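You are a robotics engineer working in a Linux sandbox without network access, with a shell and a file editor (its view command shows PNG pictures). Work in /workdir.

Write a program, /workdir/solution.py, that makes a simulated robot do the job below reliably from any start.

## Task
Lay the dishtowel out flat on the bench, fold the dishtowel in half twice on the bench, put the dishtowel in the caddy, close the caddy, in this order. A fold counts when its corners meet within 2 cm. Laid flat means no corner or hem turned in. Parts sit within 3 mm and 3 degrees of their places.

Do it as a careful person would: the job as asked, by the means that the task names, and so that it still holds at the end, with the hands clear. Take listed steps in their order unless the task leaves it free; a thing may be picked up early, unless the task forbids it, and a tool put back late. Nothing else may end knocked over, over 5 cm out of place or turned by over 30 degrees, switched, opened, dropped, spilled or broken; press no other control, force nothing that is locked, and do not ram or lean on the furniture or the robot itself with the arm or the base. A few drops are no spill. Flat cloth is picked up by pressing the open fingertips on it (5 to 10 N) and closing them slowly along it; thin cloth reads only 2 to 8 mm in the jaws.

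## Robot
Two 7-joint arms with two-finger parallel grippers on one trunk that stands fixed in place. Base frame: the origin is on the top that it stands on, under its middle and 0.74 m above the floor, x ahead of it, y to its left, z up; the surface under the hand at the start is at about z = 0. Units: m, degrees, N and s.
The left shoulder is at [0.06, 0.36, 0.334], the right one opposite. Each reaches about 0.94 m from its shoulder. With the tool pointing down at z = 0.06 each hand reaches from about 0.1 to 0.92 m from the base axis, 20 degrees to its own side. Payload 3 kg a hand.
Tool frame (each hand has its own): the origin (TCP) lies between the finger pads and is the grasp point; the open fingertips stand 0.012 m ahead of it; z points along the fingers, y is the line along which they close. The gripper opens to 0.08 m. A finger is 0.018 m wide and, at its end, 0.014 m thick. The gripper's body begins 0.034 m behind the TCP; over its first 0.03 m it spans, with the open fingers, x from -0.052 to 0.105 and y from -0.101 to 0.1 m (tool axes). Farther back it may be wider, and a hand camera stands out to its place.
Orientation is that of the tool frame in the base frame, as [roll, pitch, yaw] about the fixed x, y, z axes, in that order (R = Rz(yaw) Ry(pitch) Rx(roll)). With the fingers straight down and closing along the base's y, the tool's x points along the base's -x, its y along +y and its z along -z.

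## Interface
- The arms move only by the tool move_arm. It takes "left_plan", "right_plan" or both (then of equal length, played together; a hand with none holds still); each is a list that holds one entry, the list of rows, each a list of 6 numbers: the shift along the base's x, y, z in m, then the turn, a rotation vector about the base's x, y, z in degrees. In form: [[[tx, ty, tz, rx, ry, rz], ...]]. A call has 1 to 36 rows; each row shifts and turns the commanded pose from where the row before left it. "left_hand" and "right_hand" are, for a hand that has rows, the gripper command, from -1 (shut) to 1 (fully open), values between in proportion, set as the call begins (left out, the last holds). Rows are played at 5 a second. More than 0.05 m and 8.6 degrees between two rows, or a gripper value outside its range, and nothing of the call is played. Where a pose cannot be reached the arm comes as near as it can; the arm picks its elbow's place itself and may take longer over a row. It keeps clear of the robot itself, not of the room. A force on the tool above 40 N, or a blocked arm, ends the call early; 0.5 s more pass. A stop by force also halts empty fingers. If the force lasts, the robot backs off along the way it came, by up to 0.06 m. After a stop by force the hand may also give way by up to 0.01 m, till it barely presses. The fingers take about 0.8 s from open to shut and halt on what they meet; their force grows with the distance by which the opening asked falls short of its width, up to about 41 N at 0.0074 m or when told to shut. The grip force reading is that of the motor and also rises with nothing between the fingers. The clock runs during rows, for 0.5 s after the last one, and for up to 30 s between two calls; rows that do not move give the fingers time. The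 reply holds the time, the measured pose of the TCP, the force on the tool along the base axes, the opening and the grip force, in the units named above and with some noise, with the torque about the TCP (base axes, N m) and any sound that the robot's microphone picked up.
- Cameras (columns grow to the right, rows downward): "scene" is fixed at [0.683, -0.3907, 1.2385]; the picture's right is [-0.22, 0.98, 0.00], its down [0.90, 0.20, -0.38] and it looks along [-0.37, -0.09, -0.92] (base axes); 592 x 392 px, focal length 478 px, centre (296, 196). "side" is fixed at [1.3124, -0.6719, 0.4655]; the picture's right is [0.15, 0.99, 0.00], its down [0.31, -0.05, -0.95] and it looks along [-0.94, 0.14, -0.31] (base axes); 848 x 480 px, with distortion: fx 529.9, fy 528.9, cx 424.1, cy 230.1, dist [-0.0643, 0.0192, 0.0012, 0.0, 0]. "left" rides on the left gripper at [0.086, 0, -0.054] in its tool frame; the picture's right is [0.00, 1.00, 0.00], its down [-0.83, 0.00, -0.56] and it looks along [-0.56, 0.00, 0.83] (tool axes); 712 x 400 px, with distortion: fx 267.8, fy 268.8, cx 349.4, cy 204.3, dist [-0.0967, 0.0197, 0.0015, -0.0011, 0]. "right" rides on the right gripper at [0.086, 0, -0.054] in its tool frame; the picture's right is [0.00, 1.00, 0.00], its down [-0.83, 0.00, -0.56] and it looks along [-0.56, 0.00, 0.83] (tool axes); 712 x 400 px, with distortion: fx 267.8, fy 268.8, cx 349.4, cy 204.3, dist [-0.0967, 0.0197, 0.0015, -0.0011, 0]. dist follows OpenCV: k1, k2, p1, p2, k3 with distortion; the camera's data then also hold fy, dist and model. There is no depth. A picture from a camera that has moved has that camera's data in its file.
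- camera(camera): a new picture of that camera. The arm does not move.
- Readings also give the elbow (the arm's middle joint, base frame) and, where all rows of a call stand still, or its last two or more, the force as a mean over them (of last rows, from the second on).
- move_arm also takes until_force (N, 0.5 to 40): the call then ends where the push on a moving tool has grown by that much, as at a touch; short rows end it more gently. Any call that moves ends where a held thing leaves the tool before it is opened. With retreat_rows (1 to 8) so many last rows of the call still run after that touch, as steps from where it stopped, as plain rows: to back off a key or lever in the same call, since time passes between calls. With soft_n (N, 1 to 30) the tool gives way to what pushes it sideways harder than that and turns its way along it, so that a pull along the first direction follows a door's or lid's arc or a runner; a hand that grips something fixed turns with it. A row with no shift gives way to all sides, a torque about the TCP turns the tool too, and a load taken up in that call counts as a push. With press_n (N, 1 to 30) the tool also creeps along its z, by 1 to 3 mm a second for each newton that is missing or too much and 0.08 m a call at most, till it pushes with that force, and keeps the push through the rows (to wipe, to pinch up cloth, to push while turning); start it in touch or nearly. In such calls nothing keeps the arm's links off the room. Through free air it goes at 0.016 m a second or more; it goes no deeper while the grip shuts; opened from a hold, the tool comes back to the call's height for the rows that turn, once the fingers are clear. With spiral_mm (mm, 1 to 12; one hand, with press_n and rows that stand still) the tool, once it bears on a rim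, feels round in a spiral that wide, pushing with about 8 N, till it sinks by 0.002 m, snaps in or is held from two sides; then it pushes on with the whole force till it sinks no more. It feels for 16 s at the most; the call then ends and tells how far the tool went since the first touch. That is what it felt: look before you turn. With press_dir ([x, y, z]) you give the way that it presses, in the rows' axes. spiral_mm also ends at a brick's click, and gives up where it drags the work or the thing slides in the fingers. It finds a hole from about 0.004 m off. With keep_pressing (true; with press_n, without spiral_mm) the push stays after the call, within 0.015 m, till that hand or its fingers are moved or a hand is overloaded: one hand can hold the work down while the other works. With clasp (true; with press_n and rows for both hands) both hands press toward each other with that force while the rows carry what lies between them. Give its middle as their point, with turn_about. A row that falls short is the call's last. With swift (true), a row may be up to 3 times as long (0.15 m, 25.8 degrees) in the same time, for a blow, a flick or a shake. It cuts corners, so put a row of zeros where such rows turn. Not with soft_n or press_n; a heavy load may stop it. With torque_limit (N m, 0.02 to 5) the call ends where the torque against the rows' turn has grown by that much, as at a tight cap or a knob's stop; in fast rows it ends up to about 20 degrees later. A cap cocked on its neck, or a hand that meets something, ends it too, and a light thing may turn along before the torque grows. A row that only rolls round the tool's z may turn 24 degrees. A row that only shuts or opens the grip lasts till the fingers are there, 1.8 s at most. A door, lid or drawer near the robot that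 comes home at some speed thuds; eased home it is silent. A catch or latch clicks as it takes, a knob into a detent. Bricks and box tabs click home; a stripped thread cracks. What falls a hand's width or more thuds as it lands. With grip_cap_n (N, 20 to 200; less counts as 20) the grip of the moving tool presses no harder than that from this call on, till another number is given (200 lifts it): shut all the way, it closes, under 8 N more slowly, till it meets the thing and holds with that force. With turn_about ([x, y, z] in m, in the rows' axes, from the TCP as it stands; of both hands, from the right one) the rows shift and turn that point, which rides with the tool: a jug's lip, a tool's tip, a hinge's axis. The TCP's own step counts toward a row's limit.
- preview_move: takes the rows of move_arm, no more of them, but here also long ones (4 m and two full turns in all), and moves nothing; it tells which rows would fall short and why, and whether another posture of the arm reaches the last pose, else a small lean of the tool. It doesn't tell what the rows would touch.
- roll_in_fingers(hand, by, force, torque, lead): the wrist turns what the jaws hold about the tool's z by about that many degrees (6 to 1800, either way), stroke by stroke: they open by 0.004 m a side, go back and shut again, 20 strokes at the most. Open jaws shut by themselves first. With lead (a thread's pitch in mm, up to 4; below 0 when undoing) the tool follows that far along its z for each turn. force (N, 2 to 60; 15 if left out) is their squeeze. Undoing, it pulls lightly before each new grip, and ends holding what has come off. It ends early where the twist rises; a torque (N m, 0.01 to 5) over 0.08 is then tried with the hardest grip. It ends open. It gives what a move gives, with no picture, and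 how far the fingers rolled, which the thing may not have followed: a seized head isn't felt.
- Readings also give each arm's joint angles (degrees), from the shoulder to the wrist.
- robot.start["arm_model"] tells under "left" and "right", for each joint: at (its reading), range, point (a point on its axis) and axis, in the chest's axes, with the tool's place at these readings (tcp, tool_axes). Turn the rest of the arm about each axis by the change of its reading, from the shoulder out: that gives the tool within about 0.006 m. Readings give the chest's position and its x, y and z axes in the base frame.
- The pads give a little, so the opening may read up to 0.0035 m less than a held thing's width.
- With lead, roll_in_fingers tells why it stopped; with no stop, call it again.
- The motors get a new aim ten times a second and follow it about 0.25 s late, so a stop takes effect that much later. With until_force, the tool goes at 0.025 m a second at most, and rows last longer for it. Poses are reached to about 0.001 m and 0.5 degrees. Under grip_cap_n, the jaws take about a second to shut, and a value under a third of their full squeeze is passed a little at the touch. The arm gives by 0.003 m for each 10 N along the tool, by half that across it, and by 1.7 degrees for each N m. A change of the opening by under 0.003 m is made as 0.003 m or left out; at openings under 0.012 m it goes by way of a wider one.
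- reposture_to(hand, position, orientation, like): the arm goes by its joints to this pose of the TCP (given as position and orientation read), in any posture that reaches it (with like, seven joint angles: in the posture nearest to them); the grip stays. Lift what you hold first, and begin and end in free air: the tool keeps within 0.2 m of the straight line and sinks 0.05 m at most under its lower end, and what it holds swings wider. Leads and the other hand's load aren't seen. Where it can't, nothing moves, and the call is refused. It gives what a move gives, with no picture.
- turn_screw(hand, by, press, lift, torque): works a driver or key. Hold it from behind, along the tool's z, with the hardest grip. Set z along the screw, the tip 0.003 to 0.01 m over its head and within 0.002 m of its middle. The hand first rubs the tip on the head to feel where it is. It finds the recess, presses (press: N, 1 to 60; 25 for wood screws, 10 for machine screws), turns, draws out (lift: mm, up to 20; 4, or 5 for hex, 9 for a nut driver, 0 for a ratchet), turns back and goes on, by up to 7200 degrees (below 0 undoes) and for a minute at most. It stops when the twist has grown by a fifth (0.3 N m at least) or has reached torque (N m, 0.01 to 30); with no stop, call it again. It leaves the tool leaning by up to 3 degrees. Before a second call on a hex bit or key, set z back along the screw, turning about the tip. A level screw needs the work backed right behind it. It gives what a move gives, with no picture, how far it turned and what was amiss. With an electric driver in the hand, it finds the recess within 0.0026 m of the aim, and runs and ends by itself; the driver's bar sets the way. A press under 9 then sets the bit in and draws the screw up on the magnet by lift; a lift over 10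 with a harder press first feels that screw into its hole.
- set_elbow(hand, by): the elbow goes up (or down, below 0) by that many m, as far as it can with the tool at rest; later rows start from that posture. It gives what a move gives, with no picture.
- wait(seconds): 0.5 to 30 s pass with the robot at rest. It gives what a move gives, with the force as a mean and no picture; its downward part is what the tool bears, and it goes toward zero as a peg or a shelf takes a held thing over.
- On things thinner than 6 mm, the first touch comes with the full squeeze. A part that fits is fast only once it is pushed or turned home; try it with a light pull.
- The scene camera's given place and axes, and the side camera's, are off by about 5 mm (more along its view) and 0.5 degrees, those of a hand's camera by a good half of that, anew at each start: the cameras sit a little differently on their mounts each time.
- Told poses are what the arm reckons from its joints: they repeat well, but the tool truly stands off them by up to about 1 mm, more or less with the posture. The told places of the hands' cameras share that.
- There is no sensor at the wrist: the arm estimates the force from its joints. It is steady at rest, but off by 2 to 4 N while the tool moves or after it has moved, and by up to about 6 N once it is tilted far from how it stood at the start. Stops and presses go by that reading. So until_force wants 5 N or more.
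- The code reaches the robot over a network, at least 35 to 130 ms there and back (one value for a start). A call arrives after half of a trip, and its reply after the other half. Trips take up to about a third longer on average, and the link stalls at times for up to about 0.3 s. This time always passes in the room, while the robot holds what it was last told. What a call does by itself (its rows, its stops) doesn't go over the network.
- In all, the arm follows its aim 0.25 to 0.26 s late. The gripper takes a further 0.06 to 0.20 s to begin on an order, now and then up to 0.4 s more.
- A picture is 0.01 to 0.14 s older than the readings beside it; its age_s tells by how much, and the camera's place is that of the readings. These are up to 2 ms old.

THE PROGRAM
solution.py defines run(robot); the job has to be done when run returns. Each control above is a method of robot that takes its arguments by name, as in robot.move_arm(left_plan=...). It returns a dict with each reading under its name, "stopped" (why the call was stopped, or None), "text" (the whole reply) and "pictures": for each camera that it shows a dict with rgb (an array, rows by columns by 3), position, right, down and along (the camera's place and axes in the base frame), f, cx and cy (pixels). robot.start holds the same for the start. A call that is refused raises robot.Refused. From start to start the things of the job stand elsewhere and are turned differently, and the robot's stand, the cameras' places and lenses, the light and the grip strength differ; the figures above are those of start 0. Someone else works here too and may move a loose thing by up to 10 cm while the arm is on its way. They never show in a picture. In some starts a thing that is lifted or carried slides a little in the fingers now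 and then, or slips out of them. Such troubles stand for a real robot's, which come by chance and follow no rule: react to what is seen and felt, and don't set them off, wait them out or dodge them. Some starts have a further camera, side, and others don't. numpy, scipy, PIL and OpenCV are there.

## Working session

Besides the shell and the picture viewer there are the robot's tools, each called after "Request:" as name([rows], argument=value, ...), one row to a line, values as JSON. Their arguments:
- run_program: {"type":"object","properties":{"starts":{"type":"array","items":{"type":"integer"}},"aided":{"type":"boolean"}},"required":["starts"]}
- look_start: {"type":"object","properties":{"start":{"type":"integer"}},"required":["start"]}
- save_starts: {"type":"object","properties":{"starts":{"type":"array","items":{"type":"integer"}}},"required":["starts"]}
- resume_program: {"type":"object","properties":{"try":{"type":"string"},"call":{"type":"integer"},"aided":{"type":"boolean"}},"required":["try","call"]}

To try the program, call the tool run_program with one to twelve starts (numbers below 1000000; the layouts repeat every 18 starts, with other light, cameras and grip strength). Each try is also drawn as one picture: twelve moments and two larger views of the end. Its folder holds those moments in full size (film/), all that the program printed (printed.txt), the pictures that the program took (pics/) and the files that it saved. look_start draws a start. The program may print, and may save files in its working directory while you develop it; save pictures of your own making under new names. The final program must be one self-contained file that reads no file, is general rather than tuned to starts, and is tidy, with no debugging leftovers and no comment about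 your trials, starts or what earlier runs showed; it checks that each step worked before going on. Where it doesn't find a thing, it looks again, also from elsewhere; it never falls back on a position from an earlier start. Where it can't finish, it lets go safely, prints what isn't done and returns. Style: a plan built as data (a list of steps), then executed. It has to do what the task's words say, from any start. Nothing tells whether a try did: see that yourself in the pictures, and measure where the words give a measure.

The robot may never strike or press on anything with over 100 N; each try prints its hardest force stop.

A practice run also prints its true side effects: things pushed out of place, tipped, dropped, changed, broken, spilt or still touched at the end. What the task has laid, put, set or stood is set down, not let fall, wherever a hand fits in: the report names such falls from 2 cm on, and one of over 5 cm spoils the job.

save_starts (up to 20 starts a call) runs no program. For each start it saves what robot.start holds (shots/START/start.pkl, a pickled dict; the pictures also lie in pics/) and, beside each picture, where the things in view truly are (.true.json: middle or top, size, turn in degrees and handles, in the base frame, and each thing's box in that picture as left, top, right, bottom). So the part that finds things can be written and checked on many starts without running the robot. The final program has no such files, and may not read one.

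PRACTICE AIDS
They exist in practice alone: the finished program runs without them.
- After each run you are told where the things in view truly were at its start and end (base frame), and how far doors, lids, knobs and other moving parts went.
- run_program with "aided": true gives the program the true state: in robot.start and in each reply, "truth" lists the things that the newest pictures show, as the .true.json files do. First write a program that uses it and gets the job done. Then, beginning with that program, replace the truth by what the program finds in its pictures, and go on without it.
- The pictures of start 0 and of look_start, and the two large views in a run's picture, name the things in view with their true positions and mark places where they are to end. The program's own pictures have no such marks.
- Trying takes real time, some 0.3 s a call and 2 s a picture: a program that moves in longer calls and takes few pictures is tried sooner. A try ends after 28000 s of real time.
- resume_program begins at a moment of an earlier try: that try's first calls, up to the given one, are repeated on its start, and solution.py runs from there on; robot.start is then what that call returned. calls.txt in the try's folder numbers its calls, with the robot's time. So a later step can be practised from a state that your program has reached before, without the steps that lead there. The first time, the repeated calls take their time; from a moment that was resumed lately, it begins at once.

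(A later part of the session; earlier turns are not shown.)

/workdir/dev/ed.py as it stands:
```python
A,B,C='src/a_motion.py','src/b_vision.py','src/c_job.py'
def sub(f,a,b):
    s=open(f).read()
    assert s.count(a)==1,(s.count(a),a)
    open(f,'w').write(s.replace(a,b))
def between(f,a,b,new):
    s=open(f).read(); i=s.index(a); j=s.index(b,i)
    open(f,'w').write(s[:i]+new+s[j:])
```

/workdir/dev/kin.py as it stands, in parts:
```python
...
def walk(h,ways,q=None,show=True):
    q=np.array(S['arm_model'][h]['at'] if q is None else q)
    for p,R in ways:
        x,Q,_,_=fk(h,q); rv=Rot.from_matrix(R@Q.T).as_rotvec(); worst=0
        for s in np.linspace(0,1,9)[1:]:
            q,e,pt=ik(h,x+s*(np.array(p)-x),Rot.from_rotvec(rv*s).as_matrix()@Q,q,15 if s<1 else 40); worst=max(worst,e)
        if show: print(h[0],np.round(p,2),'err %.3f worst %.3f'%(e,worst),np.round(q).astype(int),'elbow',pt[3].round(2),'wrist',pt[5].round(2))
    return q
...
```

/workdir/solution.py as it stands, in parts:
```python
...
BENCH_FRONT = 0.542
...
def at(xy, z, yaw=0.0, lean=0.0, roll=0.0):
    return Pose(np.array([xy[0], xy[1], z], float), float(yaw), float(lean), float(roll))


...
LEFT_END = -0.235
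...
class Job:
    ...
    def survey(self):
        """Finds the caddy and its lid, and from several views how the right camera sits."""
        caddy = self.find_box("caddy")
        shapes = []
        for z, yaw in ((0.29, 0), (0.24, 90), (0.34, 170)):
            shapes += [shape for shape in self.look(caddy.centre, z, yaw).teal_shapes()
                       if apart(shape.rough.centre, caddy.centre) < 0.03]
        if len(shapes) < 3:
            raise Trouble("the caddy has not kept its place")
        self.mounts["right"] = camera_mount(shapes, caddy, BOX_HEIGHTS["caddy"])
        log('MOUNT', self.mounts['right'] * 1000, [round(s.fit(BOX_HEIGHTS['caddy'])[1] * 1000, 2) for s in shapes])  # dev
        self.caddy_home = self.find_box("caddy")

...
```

Request:
resume_program(try="105_start154", call=202, aided=true)

```text
start 154: the program ran to its end; ended at 456 s after 31 calls; force stops 0; side effects: none; picture: runs/109_start154/film.png
truly, at the start (base frame, m): dishtowel middle [0.062, -0.774, 0.018], its own corners [[0.093, -0.858, 0.003], [0.164, -0.691, 0.003], [-0.031, -0.69, 0.003], [-0.02, -0.918, 0.003]], 32% lying open; bench top [0.152, -0.235, 0.0], turned 90.0 degrees; towel box top [0.342, 0.06, 0.004], turned 90.0 degrees; caddy lid middle [0.404, -0.651, 0.018], turned -5.0 degrees; caddy middle [0.342, 0.06, 0.028], turned 90.0 degrees
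truly, at the end (base frame, m): dishtowel middle [0.336, 0.063, 0.017], its own corners [[0.435, 0.135, 0.011], [0.439, 0.133, 0.015], [0.428, 0.136, 0.027], [0.437, 0.129, 0.007]], 25% lying open; bench top [0.152, -0.235, 0.0], turned 90.0 degrees; towel box top [0.341, 0.061, 0.004], turned 89.0 degrees; caddy lid middle [0.34, 0.061, 0.065], turned 89.0 degrees
```

Request:
resume_program(try="105_start154", call=202, aided=true)

```text
start 154: the program ran to its end; ended at 457 s after 32 calls; force stops 0; side effects: none; picture: runs/110_start154/film.png
truly, at the start (base frame, m): dishtowel middle [0.062, -0.774, 0.018], its own corners [[0.093, -0.858, 0.003], [0.164, -0.691, 0.003], [-0.031, -0.69, 0.003], [-0.02, -0.918, 0.003]], 32% lying open; bench top [0.152, -0.235, 0.0], turned 90.0 degrees; towel box top [0.342, 0.06, 0.004], turned 90.0 degrees; caddy lid middle [0.404, -0.651, 0.018], turned -5.0 degrees; caddy middle [0.342, 0.06, 0.028], turned 90.0 degrees
truly, at the end (base frame, m): dishtowel middle [0.336, 0.063, 0.017], its own corners [[0.435, 0.135, 0.011], [0.44, 0.133, 0.015], [0.428, 0.136, 0.027], [0.437, 0.129, 0.007]], 26% lying open; bench top [0.152, -0.235, 0.0], turned 90.0 degrees; towel box top [0.341, 0.061, 0.004], turned 89.0 degrees; caddy lid middle [0.342, 0.061, 0.065], turned 89.0 degrees
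```

```bash
cd /workdir; for r in 109 110; do echo == $r; ./lg ${r}_start154 150 | grep -E '^(STEP|TROUBLE|LID|REL|BOX|NOTE)|STOP|TOUCH|until' | head -40; done
```

```text
== 109
STEP close
LID off [1.2085,27.7395,32.5365] [0.055,0.091]
[7 t=402.1] R[0.3403,-0.0064,0.0835] F0.2 g49.8/0 j16,21 until_force=6 
[11 t=415.0] R[0.3997,-0.8105,0.0294] F0.7 g17.8/33 j4,24 until_force=6 TOUCH
TROUBLE the lid does not go into its seat
STEP close
BOX caddy [0.3413,0.0605] -1.303 err [0.2622,-0.5492] -0.303 z 0.028 0
BOX lid [0.4018,-0.8099] -0.3469 err [-1.2159,0.0924] -0.3469 z 0.018 0
[22 t=435.3] R[0.4014,-0.8099,0.0287] F-0.3 g49.8/0 j5,24 until_force=6 
[26 t=448.2] R[0.3403,0.061,0.0757] F-2.5 g17.8/34 j18,24 until_force=6 TOUCH
LID height 0.0
LID off [-0.6625,-0.3915,-0.1921] [0.047,0.083]
REL done
== 110
STEP close
LID off [1.9216,5.8433,8.247] [0.047,0.083]
[7 t=401.7] R[0.348,0.0476,0.0829] F-0.2 g49.8/0 j16,25 until_force=6 
[11 t=414.5] R[0.4015,-0.8102,0.0367] F0.7 g17.8/33 j4,25 until_force=6 TOUCH
[12 t=415.7] R[0.4012,-0.8098,0.0368] F-0.2 g17.8/34 j4,25 until_force=6 TOUCH
TROUBLE the lid does not go into its seat
STEP close
BOX caddy [0.3415,0.0608] -1.3362 err [0.4889,-0.2213] -0.3362 z 0.028 0
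BOX lid [0.4055,-0.8093] -0.4426 err [-1.5157,-0.3336] -0.4426 z 0.018 0
[23 t=436.6] R[0.4058,-0.8095,0.0287] F-0.5 g49.8/0 j4,25 until_force=6 
[27 t=449.3] R[0.342,0.0609,0.0756] F-0.9 g17.8/34 j17,25 until_force=6 TOUCH
LID height 0.0
LID off [-0.7046,-0.4432,-0.2429] [0.047,0.083]
REL done
```

```bash
cd /workdir && ./build final && awk 'length>125{print FILENAME": "FNR": "$0}' solution.py; grep -n '#' solution.py | grep -v -- '-----'; python3 - <<'EOF'
import ast,builtins,re
s=open('solution.py').read(); t=ast.parse(s)
defs={n.name for n in ast.walk(t) if isinstance(n,(ast.FunctionDef,ast.ClassDef))}
stores={n.id for n in ast.walk(t) if isinstance(n,ast.Name) and isinstance(n.ctx,ast.Store)}
args={a.arg for n in ast.walk(t) if isinstance(n,ast.arguments) for a in n.args+n.kwonlyargs+([n.vararg] if n.vararg else [])+([n.kwarg] if n.kwarg else [])}
imps={a.asname or a.name for n in ast.walk(t) if isinstance(n,(ast.Import,ast.ImportFrom)) for a in n.names}
exc={n.name for n in ast.walk(t) if isinstance(n,ast.ExceptHandler)}
loads={n.id for n in ast.walk(t) if isinstance(n,ast.Name) and isinstance(n.ctx,ast.Load)}
attrs={n.attr for n in ast.walk(t) if isinstance(n,ast.Attribute)}
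print('undefined',loads-defs-stores-args-imps-exc-set(dir(builtins)))
print('unused',(defs|stores|imps)-loads-attrs)
selfs=set(re.findall(r'self\.(\w+)\(',s)); print('missing methods',selfs-defs)
EOF
cp solution.py final_a.py
```

```text
 1139  6364 56012 solution.py
solution.py: 780:             return {"left": at((x, LEFT_END), z, yaws[0], 10 * (x > 0.54)), "right": at((x, LEFT_END - span), z, yaws[1], -18)}
31:# The hand camera looks towards yaw and the fingers close across it. A lean tips the
32:# fingers towards yaw, a roll towards yaw + 90.
531:# The towel is worked on with its length along y, where both hands reach its ends.
550:# Ways (x, z) of two hands that lay down what hangs between them; True: towards the robot.
555:# A towel that is already spread may end with its pinched corners over the bench's edge, where they drop open.
558:# The doubled towel is drawn back over the bench's edge, which straightens both of its layers.
560:# The way (along the caddy from its middle, z, roll) of the hand that draws the folded towel into it.
575:        # By the number of folds. The more layers there are, the more of their spread is hidden from above.
1034:        # Only a wide pinch gathers a loop high enough to take in the lowest layer too.
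undefined set()
unused {'__init__', '_'}
missing methods set()
```

```bash
cd /workdir && cat > /tmp/e.py <<'EOF'
exec(open('dev/ed.py').read())
sub(C,'''            return {"left": at((x, LEFT_END), z, yaws[0], 10 * (x > 0.54)), "right": at((x, LEFT_END - span), z, yaws[1], -18)}''',
'''            return {"left": at((x, LEFT_END), z, yaws[0], 10 * (x > BENCH_FRONT)),
                    "right": at((x, LEFT_END - span), z, yaws[1], -18)}''')
sub(C,'"""Finds the caddy and its lid, and from several views how the right camera sits."""','"""Finds the caddy, and from several views of it how the right camera sits."""')
EOF
python3 /tmp/e.py && ./build final && cp solution.py final_a.py && md5sum solution.py
```

```text
 1140  6363 56033 solution.py
2764816a27f1515608b7f14d34699cd0  solution.py
```

Request:
run_program(starts=[160,161,162,163,164,165,166,167,168,169,170,171])

```text
start 160: the program ran to its end; ended at 407 s after 204 calls; force stops 0; side effects: none; picture: runs/111_start160/film.png
truly, at the start (base frame, m): dishtowel middle [0.065, -0.84, 0.019], its own corners [[0.098, -0.911, 0.003], [0.153, -0.746, 0.003], [-0.04, -0.764, 0.003], [-0.017, -0.975, 0.004]], 31% lying open; bench top [0.152, -0.335, 0.0], turned 90.0 degrees; towel box top [0.342, -0.04, 0.004], turned 90.0 degrees; caddy lid middle [0.361, -0.727, 0.018], turned 7.0 degrees; caddy middle [0.342, -0.04, 0.028], turned 90.0 degrees
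truly, at the end (base frame, m): dishtowel middle [0.337, -0.043, 0.016], its own corners [[0.433, 0.024, 0.029], [0.44, 0.02, 0.007], [0.44, 0.026, 0.013], [0.445, 0.022, 0.016]], 26% lying open; bench top [0.152, -0.335, 0.0], turned 90.0 degrees; caddy lid middle [0.341, -0.041, 0.065], turned 89.0 degrees
The towel lies folded in the closed caddy.

start 161: the program ran to its end; ended at 1023 s after 504 calls; force stops 0; side effects: none; picture: runs/111_start161/film.png
truly, at the start (base frame, m): dishtowel middle [0.091, -0.832, 0.018], its own corners [[0.109, -0.912, 0.003], [0.201, -0.764, 0.003], [0.008, -0.744, 0.003], [0.009, -0.956, 0.003]], 30% lying open; bench top [0.152, -0.335, 0.0], turned 90.0 degrees; towel box top [0.342, -0.04, 0.004], turned 90.0 degrees; caddy lid middle [0.393, -0.824, 0.018], turned -106.0 degrees; caddy middle [0.342, -0.04, 0.028], turned 90.0 degrees
truly, at the end (base frame, m): dishtowel middle [0.34, -0.039, 0.016], its own corners [[0.446, 0.032, 0.021], [0.442, 0.032, 0.014], [0.441, 0.028, 0.007], [0.433, 0.031, 0.026]], 26% lying open; bench top [0.152, -0.335, 0.0], turned 90.0 degrees; towel box top [0.342, -0.04, 0.004], turned 90.0 degrees; caddy lid middle [0.343, -0.04, 0.065], turned -90.0 degrees
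Could not put the towel in the caddy: the corners of the folded towel do not meet.
Could not put the caddy back and close it: stopped in row 5 (right hand): the held thing left the tool; the commanded pose is now the measured one.
The towel lies folded in the closed caddy.

start 162: the program ran to its end; ended at 963 s after 456 calls; force stops 0; side effects: none; picture: runs/111_start162/film.png
truly, at the start (base frame, m): dishtowel middle [0.088, -0.811, 0.018], its own corners [[0.085, -0.896, 0.003], [0.211, -0.769, 0.003], [0.028, -0.698, 0.003], [-0.042, -0.906, 0.004]], 32% lying open; bench top [0.152, -0.335, 0.0], turned 90.0 degrees; towel box top [0.342, -0.04, 0.004], turned 90.0 degrees; caddy lid middle [0.385, -0.894, 0.018], turned 159.0 degrees; caddy middle [0.342, -0.04, 0.028], turned 90.0 degrees
truly, at the end (base frame, m): dishtowel middle [0.34, -0.041, 0.016], its own corners [[0.437, 0.023, 0.026], [0.445, 0.021, 0.007], [0.446, 0.027, 0.013], [0.449, 0.022, 0.017]], 25% lying open; bench top [0.152, -0.335, 0.0], turned 90.0 degrees; towel box top [0.342, -0.04, 0.004], turned 89.0 degrees; caddy lid middle [0.342, -0.041, 0.065], turned -91.0 degrees
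The towel lies folded in the closed caddy.

start 163: the program ran to its end; ended at 520 s after 249 calls; force stops 0; side effects: none; picture: runs/111_start163/film.png
truly, at the start (base frame, m): dishtowel middle [0.083, -0.719, 0.018], its own corners [[0.127, -0.78, 0.003], [0.159, -0.612, 0.003], [-0.033, -0.658, 0.003], [0.028, -0.878, 0.003]], 34% lying open; bench top [0.152, -0.235, 0.0], turned 90.0 degrees; towel box top [0.342, 0.06, 0.004], turned 90.0 degrees; caddy lid middle [0.391, -0.618, 0.018], turned 14.0 degrees; caddy middle [0.342, 0.06, 0.028], turned 90.0 degrees
truly, at the end (base frame, m): dishtowel middle [0.337, 0.062, 0.016], its own corners [[0.437, 0.135, 0.011], [0.44, 0.137, 0.016], [0.427, 0.138, 0.028], [0.437, 0.13, 0.007]], 26% lying open; bench top [0.152, -0.235, 0.0], turned 90.0 degrees; towel box top [0.342, 0.061, 0.004], turned 90.0 degrees; caddy lid middle [0.342, 0.061, 0.065], turned 90.0 degrees
The towel lies folded in the closed caddy.

start 164: the program ran to its end; ended at 550 s after 271 calls; force stops 0; side effects: none; picture: runs/111_start164/film.png
truly, at the start (base frame, m): dishtowel middle [0.108, -0.677, 0.018], its own corners [[0.122, -0.755, 0.003], [0.22, -0.614, 0.003], [0.026, -0.585, 0.003], [0.001, -0.792, 0.003]], 31% lying open; bench top [0.152, -0.235, 0.0], turned 90.0 degrees; towel box top [0.342, 0.06, 0.004], turned 90.0 degrees; caddy lid middle [0.364, -0.649, 0.018], turned 167.0 degrees; caddy middle [0.342, 0.06, 0.028], turned 90.0 degrees
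truly, at the end (base frame, m): dishtowel middle [0.337, 0.057, 0.016], its own corners [[0.44, 0.126, 0.011], [0.443, 0.127, 0.016], [0.429, 0.13, 0.029], [0.44, 0.118, 0.007]], 26% lying open; bench top [0.152, -0.235, 0.0], turned 90.0 degrees; towel box top [0.341, 0.06, 0.004], turned 90.0 degrees; caddy lid middle [0.34, 0.059, 0.065], turned -90.0 degrees
Could not make room on the bench: stopped in row 22 (right hand): the held thing left the tool; the commanded pose is now the measured one.
Could not lay the towel flat: stopped in row 3 (right hand): the held thing left the tool; the commanded pose is now the measured one.
Could not put the caddy back and close it: the fingers missed their hold.
The towel lies folded in the closed caddy.

start 165: the program ran to its end; ended at 591 s after 292 calls; force stops 0; side effects: none; picture: runs/111_start165/film.png
truly, at the start (base frame, m): dishtowel middle [0.064, -0.778, 0.018], its own corners [[0.075, -0.857, 0.003], [0.177, -0.714, 0.003], [-0.012, -0.671, 0.003], [-0.061, -0.88, 0.004]], 32% lying open; bench top [0.152, -0.335, 0.0], turned 90.0 degrees; towel box top [0.342, -0.04, 0.004], turned 90.0 degrees; caddy lid middle [0.391, -0.8, 0.018], turned 3.0 degrees; caddy middle [0.342, -0.04, 0.028], turned 90.0 degrees
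truly, at the end (base frame, m): dishtowel middle [0.341, -0.043, 0.017], its own corners [[0.446, 0.021, 0.012], [0.449, 0.022, 0.017], [0.436, 0.027, 0.029], [0.445, 0.018, 0.007]], 26% lying open; bench top [0.152, -0.335, 0.0], turned 90.0 degrees; towel box top [0.343, -0.041, 0.004], turned 90.0 degrees; caddy lid middle [0.344, -0.042, 0.065], turned 90.0 degrees
Could not put the caddy back and close it: stopped in row 6 (right hand): the held thing left the tool; the commanded pose is now the measured one.
Could not put the caddy back and close it: the fingers missed their hold.
The towel lies folded in the closed caddy.

start 166: the program ran to its end; ended at 5298 s after 2528 calls; force stops 4, the hardest at 40 N; side effects: none; picture: runs/111_start166/film.png
truly, at the start (base frame, m): dishtowel middle [0.073, -0.829, 0.018], its own corners [[0.091, -0.906, 0.003], [0.182, -0.76, 0.003], [-0.011, -0.741, 0.003], [-0.015, -0.953, 0.003]], 31% lying open; bench top [0.152, -0.335, 0.0], turned 90.0 degrees; towel box top [0.342, -0.04, 0.004], turned 90.0 degrees; caddy lid middle [0.376, -0.8, 0.018], turned 20.0 degrees; caddy middle [0.342, -0.04, 0.028], turned 90.0 degrees
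truly, at the end (base frame, m): dishtowel middle [0.378, -0.402, 0.008], its own corners [[0.299, -0.185, 0.004], [0.287, -0.591, 0.011], [0.442, -0.612, 0.006], [0.428, -0.229, 0.011]], 62% lying open; bench top [0.152, -0.335, 0.0], turned 90.0 degrees; towel box top [0.39, 0.06, 0.004], turned 0.0 degrees; caddy lid middle [0.399, -0.811, 0.018], turned 90.0 degrees; caddy middle [0.39, 0.06, 0.028], turned 0.0 degrees
Could not put the towel in the caddy: the corners of the folded towel do not meet.
Could not lay the towel flat: no corner of the towel came to hand.
Could not fold the towel once: the towel no longer lies flat.
Could not put the towel in the caddy: the corners of the folded towel do not meet.
Could not put the towel in the caddy: the corners of the folded towel do not meet.
Could not put the towel in the caddy: the corners of the folded towel do not meet.
Could not fold the towel again: stopped in row 4 (right hand): the force on the tool passed its limit at 40 N (the readings are from after the stop); the commanded pose is now the measured one.
Could not fold the towel again: the towel is not folded as it should be.
Could not lay the towel flat: stopped in row 3 (right hand): the force on the tool passed its limit at 40 N (the readings are from after the stop); the commanded pose is now the measured one.
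Could not lay the towel flat: stopped in row 3 (right hand): the force on the tool passed its limit at 40 N (the readings are from after the stop); the commanded pose is now the measured one.
Could not lay the towel flat: the towel does not lie flat.
Could not lay the towel flat: the towel does not lie flat.
Could not lay the towel flat: the left hand fell short of its pose.
Could not lay the towel flat: no corner of the towel came to hand.
Could not lay the towel flat: no corner of the towel came to hand.
Could not lay the towel flat: no corner of the towel came to hand.
Could not lay the towel flat: the right hand holds nothing.
Could not lay the towel flat: no corner of the towel came to hand.
Could not lay the towel flat: the towel does not lie flat.
Could not lay the towel flat: the towel does not lie flat.
Could not lay the towel flat: the left hand fell short of its pose.
Stopped. Not done: lay the towel flat, fold the towel once, fold the towel again, put the towel in the caddy, put the caddy back and close it, take the hands away.

start 167: the program ran to its end; ended at 1638 s after 760 calls; force stops 0; side effects: none; picture: runs/111_start167/film.png
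truly, at the start (base frame, m): dishtowel middle [0.11, -0.911, 0.018], its own corners [[0.174, -0.983, 0.003], [0.187, -0.807, 0.003], [-0.004, -0.854, 0.003], [0.063, -1.059, 0.003]], 32% lying open; bench top [0.152, -0.335, 0.0], turned 90.0 degrees; towel box top [0.342, -0.04, 0.004], turned 90.0 degrees; caddy lid middle [0.379, -0.809, 0.018], turned -177.0 degrees; caddy middle [0.342, -0.04, 0.028], turned 90.0 degrees
truly, at the end (base frame, m): dishtowel middle [0.341, -0.036, 0.016], its own corners [[0.439, 0.037, 0.012], [0.443, 0.035, 0.016], [0.431, 0.036, 0.029], [0.441, 0.032, 0.007]], 26% lying open; bench top [0.152, -0.335, 0.0], turned 90.0 degrees; towel box top [0.343, -0.04, 0.004], turned 90.0 degrees; caddy lid middle [0.342, -0.04, 0.065], turned -90.0 degrees
Could not lay the towel flat: no corner of the towel came to hand.
Could not fold the towel again: the corners of the folded towel do not meet.
The towel lies folded in the closed caddy.

start 168: the program ran to its end; ended at 796 s after 393 calls; force stops 0; side effects: none; picture: runs/111_start168/film.png
truly, at the start (base frame, m): dishtowel middle [0.093, -0.714, 0.018], its own corners [[0.107, -0.801, 0.003], [0.206, -0.652, 0.003], [0.013, -0.614, 0.004], [-0.017, -0.83, 0.004]], 31% lying open; bench top [0.152, -0.235, 0.0], turned 90.0 degrees; towel box top [0.342, 0.06, 0.004], turned 90.0 degrees; caddy lid middle [0.377, -0.786, 0.018], turned -5.0 degrees; caddy middle [0.342, 0.06, 0.028], turned 90.0 degrees
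truly, at the end (base frame, m): dishtowel middle [0.335, 0.064, 0.016], its own corners [[0.435, 0.137, 0.007], [0.43, 0.132, 0.028], [0.442, 0.13, 0.021], [0.438, 0.131, 0.015]], 26% lying open; bench top [0.152, -0.235, 0.0], turned 90.0 degrees; towel box top [0.341, 0.061, 0.004], turned 90.0 degrees; caddy lid middle [0.341, 0.061, 0.065], turned 90.0 degrees
The towel lies folded in the closed caddy.

start 169: the program ran to its end; ended at 1456 s after 699 calls; force stops 0; side effects: none; picture: runs/111_start169/film.png
truly, at the start (base frame, m): dishtowel middle [0.111, -0.711, 0.019], its own corners [[0.127, -0.79, 0.003], [0.223, -0.647, 0.003], [0.031, -0.619, 0.003], [0.024, -0.833, 0.003]], 30% lying open; bench top [0.152, -0.235, 0.0], turned 90.0 degrees; towel box top [0.342, 0.06, 0.004], turned 90.0 degrees; caddy lid middle [0.38, -0.706, 0.018], turned 91.0 degrees; caddy middle [0.342, 0.06, 0.028], turned 90.0 degrees
truly, at the end (base frame, m): dishtowel middle [0.34, 0.06, 0.017], its own corners [[0.442, 0.128, 0.012], [0.447, 0.127, 0.017], [0.434, 0.129, 0.032], [0.442, 0.125, 0.007]], 25% lying open; bench top [0.152, -0.235, 0.0], turned 90.0 degrees; caddy lid middle [0.343, 0.059, 0.065], turned 89.0 degrees
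Could not put the towel in the caddy: the corners of the folded towel do not meet.
Could not lay the towel flat: the left hand holds nothing.
The towel lies folded in the closed caddy.

start 170: the program ran to its end; ended at 1033 s after 490 calls; force stops 0; side effects: none; picture: runs/111_start170/film.png
truly, at the start (base frame, m): dishtowel middle [0.051, -0.827, 0.019], its own corners [[0.054, -0.906, 0.003], [0.17, -0.774, 0.003], [-0.018, -0.715, 0.003], [-0.038, -0.944, 0.003]], 29% lying open; bench top [0.152, -0.335, 0.0], turned 90.0 degrees; towel box top [0.342, -0.04, 0.004], turned 90.0 degrees; caddy lid middle [0.38, -0.807, 0.018], turned 6.0 degrees; caddy middle [0.342, -0.04, 0.028], turned 90.0 degrees
truly, at the end (base frame, m): dishtowel middle [0.328, -0.043, 0.016], its own corners [[0.441, 0.015, 0.019], [0.435, 0.02, 0.015], [0.435, 0.017, 0.007], [0.425, 0.019, 0.029]], 26% lying open; bench top [0.152, -0.335, 0.0], turned 90.0 degrees; towel box top [0.343, -0.041, 0.004], turned 90.0 degrees; caddy lid middle [0.343, -0.041, 0.065], turned 90.0 degrees
Could not put the towel in the caddy: the corners of the folded towel do not meet.
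The towel lies folded in the closed caddy.

start 171: the program ran to its end; ended at 476 s after 232 calls; force stops 0; side effects: none; picture: runs/111_start171/film.png
truly, at the start (base frame, m): dishtowel middle [0.06, -0.843, 0.019], its own corners [[0.067, -0.923, 0.003], [0.177, -0.783, 0.003], [-0.01, -0.745, 0.003], [-0.061, -0.958, 0.003]], 32% lying open; bench top [0.152, -0.335, 0.0], turned 90.0 degrees; towel box top [0.342, -0.04, 0.004], turned 90.0 degrees; caddy lid middle [0.38, -0.883, 0.018], turned -175.0 degrees; caddy middle [0.342, -0.04, 0.028], turned 90.0 degrees
truly, at the end (base frame, m): dishtowel middle [0.337, -0.038, 0.016], its own corners [[0.44, 0.034, 0.012], [0.443, 0.031, 0.017], [0.43, 0.033, 0.025], [0.439, 0.029, 0.007]], 26% lying open; bench top [0.152, -0.335, 0.0], turned 90.0 degrees; towel box top [0.342, -0.039, 0.004], turned 90.0 degrees; caddy lid middle [0.343, -0.038, 0.065], turned -90.0 degrees
The towel lies folded in the closed caddy.
```

```bash
cd /workdir && md5sum solution.py final_a.py && python3 - <<'EOF'
import numpy as np
E={160:([[433,24],[440,20],[440,26],[445,22]],(341,-41),None,(342,-40)),
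161:([[446,32],[442,32],[441,28],[433,31]],(343,-40),(342,-40),(342,-40)),
162:([[437,23],[445,21],[446,27],[449,22]],(342,-41),(342,-40),(342,-40)),
163:([[437,135],[440,137],[427,138],[437,130]],(342,61),(342,61),(342,60)),
164:([[440,126],[443,127],[429,130],[440,118]],(340,59),(341,60),(342,60)),
165:([[446,21],[449,22],[436,27],[445,18]],(344,-42),(343,-41),(342,-40)),
167:([[439,37],[443,35],[431,36],[441,32]],(342,-40),(343,-40),(342,-40)),
168:([[435,137],[430,132],[442,130],[438,131]],(341,61),(341,61),(342,60)),
169:([[442,128],[447,127],[434,129],[442,125]],(343,59),None,(342,60)),
170:([[441,15],[435,20],[435,17],[425,19]],(343,-41),(343,-41),(342,-40)),
171:([[440,34],[443,31],[430,33],[439,29]],(343,-38),(342,-39),(342,-40))}
for k,(C,l,c,h) in E.items():
    C=np.array(C);print(k,'spread %.1f'%np.linalg.norm(C[:,None]-C,axis=2).max(),'lid-home %.1f'%np.linalg.norm(np.subtract(l,h)),'lid-caddy',c and round(float(np.linalg.norm(np.subtract(l,c))),1))
EOF
ls runs/111_start166; ls runs/111_start166/pics | wc -l; ls runs/111_start166/pics | head -8; head -3 runs/111_start166/calls.txt; grep -v ' s move_arm$\| s camera$\| s set_elbow$\| s reposture_to$' runs/111_start166/calls.txt | head; cat runs/111_start166/pics/$(ls runs/111_start166/pics | grep json | sed -n 20p) | head -c 700
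```

```text
2764816a27f1515608b7f14d34699cd0  solution.py
2764816a27f1515608b7f14d34699cd0  final_a.py
160 spread 12.2 lid-home 1.4 lid-caddy None
161 spread 13.0 lid-home 1.0 lid-caddy 1.0
162 spread 12.0 lid-home 1.0 lid-caddy 1.0
163 spread 13.0 lid-home 1.0 lid-caddy 0.0
164 spread 16.3 lid-home 2.2 lid-caddy 1.4
165 spread 13.9 lid-home 2.8 lid-caddy 1.4
167 spread 12.0 lid-home 0.0 lid-caddy 1.0
168 spread 12.2 lid-home 1.4 lid-caddy 0.0
169 spread 13.2 lid-home 1.4 lid-caddy None
170 spread 16.5 lid-home 1.4 lid-caddy 0.0
171 spread 13.2 lid-home 2.2 lid-caddy 1.4
calls.txt
film
film.png
pics
printed.txt
solution.py
676
000_left.json
000_left.png
000_right.json
000_right.png
000_scene.json
000_scene.png
000_side.json
000_side.png
1 3.0 s move_arm
2 6.5 s move_arm
3 6.6 s camera
{"position": [0.3603, -0.4398, 0.3927], "right": [-0.0013, 1.0, -0.0031], "down": [0.9765, 0.002, 0.2157], "along": [0.2157, -0.0027, -0.9765], "f": 267.8, "cx": 349.4, "cy": 204.3, "fy": 268.8, "dist": [-0.0967, 0.0197, 0.0015, -0.0011, 0], "model": "radial", "age_s": 0.025}
```

View /workdir/runs/111_start166/film.png

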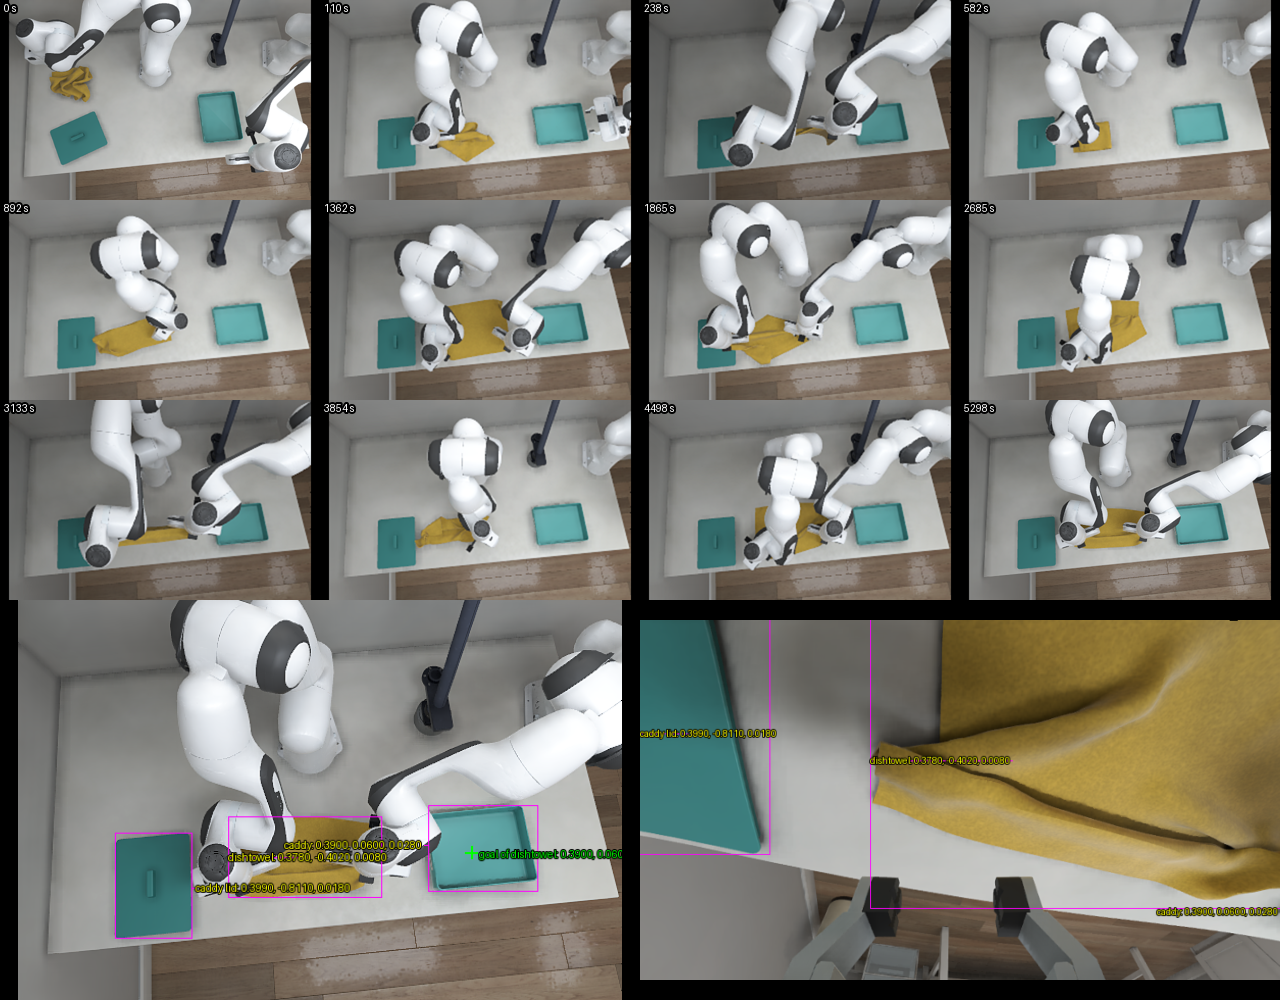

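```bash
cd /workdir && md5sum solution.py final_a.py && python -m py_compile solution.py && wc -l solution.py && grep -nE "truth|open\(|pickle|imwrite|imread|np\.load|np\.save" solution.py; for d in runs/111_start*; do echo "=== $d"; cat $d/printed.txt | head -40; done; ls runs/111_start166
```

```text
2764816a27f1515608b7f14d34699cd0  solution.py
2764816a27f1515608b7f14d34699cd0  final_a.py
1140 solution.py
=== runs/111_start160
The towel lies folded in the closed caddy.
=== runs/111_start161
Could not put the towel in the caddy: the corners of the folded towel do not meet.
Could not put the caddy back and close it: stopped in row 5 (right hand): the held thing left the tool; the commanded pose is now the measured one.
The towel lies folded in the closed caddy.
=== runs/111_start162
The towel lies folded in the closed caddy.
=== runs/111_start163
The towel lies folded in the closed caddy.
=== runs/111_start164
Could not make room on the bench: stopped in row 22 (right hand): the held thing left the tool; the commanded pose is now the measured one.
Could not lay the towel flat: stopped in row 3 (right hand): the held thing left the tool; the commanded pose is now the measured one.
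Could not put the caddy back and close it: the fingers missed their hold.
The towel lies folded in the closed caddy.
=== runs/111_start165
Could not put the caddy back and close it: stopped in row 6 (right hand): the held thing left the tool; the commanded pose is now the measured one.
Could not put the caddy back and close it: the fingers missed their hold.
The towel lies folded in the closed caddy.
=== runs/111_start166
Could not put the towel in the caddy: the corners of the folded towel do not meet.
Could not lay the towel flat: no corner of the towel came to hand.
Could not fold the towel once: the towel no longer lies flat.
Could not put the towel in the caddy: the corners of the folded towel do not meet.
Could not put the towel in the caddy: the corners of the folded towel do not meet.
Could not put the towel in the caddy: the corners of the folded towel do not meet.
Could not fold the towel again: stopped in row 4 (right hand): the force on the tool passed its limit at 40 N (the readings are from after the stop); the commanded pose is now the measured one.
Could not fold the towel again: the towel is not folded as it should be.
Could not lay the towel flat: stopped in row 3 (right hand): the force on the tool passed its limit at 40 N (the readings are from after the stop); the commanded pose is now the measured one.
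Could not lay the towel flat: stopped in row 3 (right hand): the force on the tool passed its limit at 40 N (the readings are from after the stop); the commanded pose is now the measured one.
Could not lay the towel flat: the towel does not lie flat.
Could not lay the towel flat: the towel does not lie flat.
Could not lay the towel flat: the left hand fell short of its pose.
Could not lay the towel flat: no corner of the towel came to hand.
Could not lay the towel flat: no corner of the towel came to hand.
Could not lay the towel flat: no corner of the towel came to hand.
Could not lay the towel flat: the right hand holds nothing.
Could not lay the towel flat: no corner of the towel came to hand.
Could not lay the towel flat: the towel does not lie flat.
Could not lay the towel flat: the towel does not lie flat.
Could not lay the towel flat: the left hand fell short of its pose.
Stopped. Not done: lay the towel flat, fold the towel once, fold the towel again, put the towel in the caddy, put the caddy back and close it, take the hands away.
=== runs/111_start167
Could not lay the towel flat: no corner of the towel came to hand.
Could not fold the towel again: the corners of the folded towel do not meet.
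The towel lies folded in the closed caddy.
=== runs/111_start168
The towel lies folded in the closed caddy.
=== runs/111_start169
Could not put the towel in the caddy: the corners of the folded towel do not meet.
Could not lay the towel flat: the left hand holds nothing.
The towel lies folded in the closed caddy.
=== runs/111_start170
Could not put the towel in the caddy: the corners of the folded towel do not meet.
The towel lies folded in the closed caddy.
=== runs/111_start171
The towel lies folded in the closed caddy.
calls.txt
film
film.png
pics
printed.txt
solution.py
```

View /workdir/runs/111_start166/film.png

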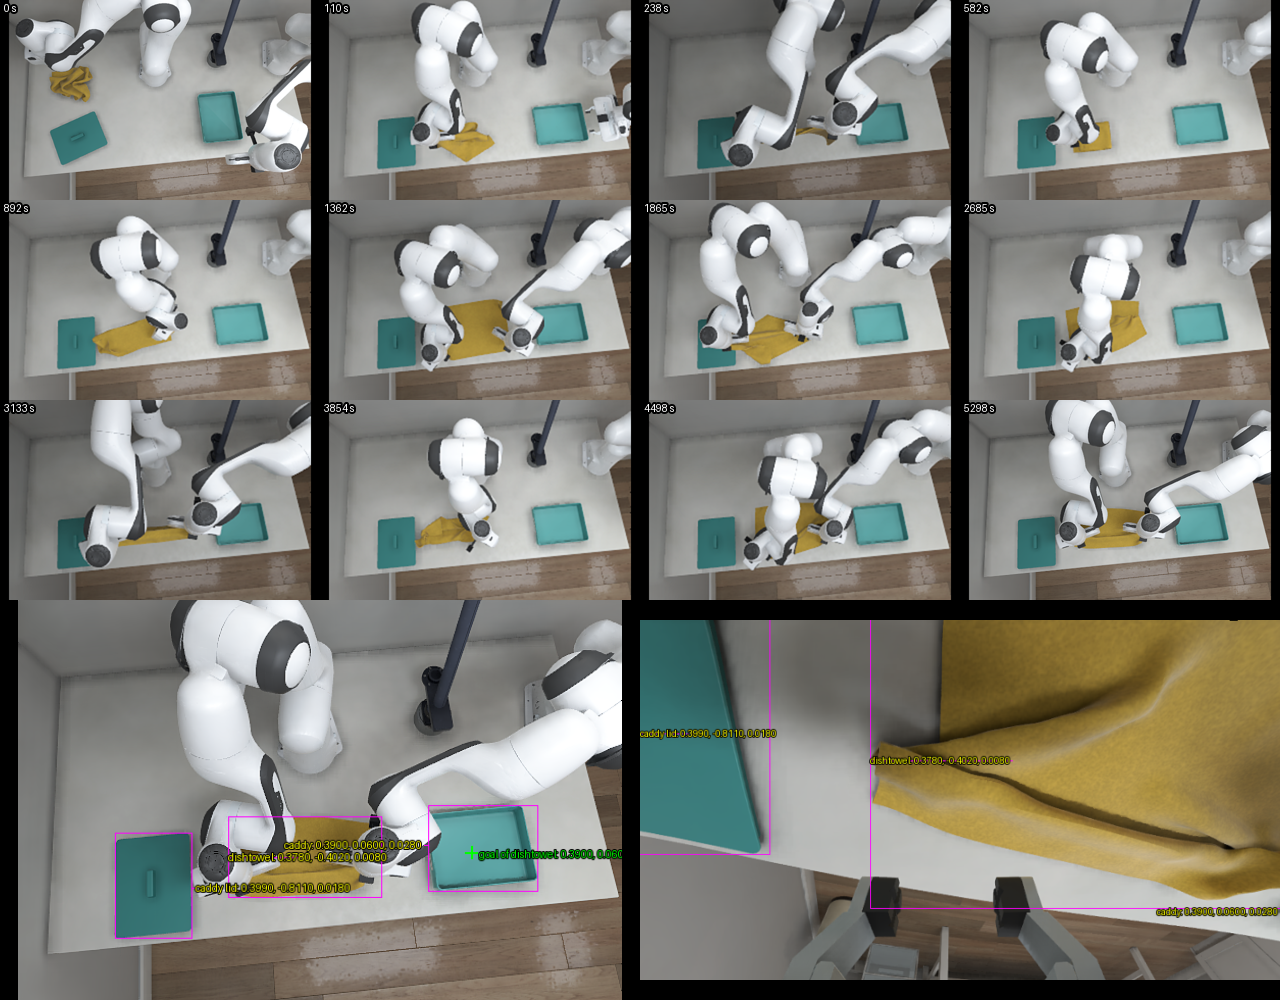

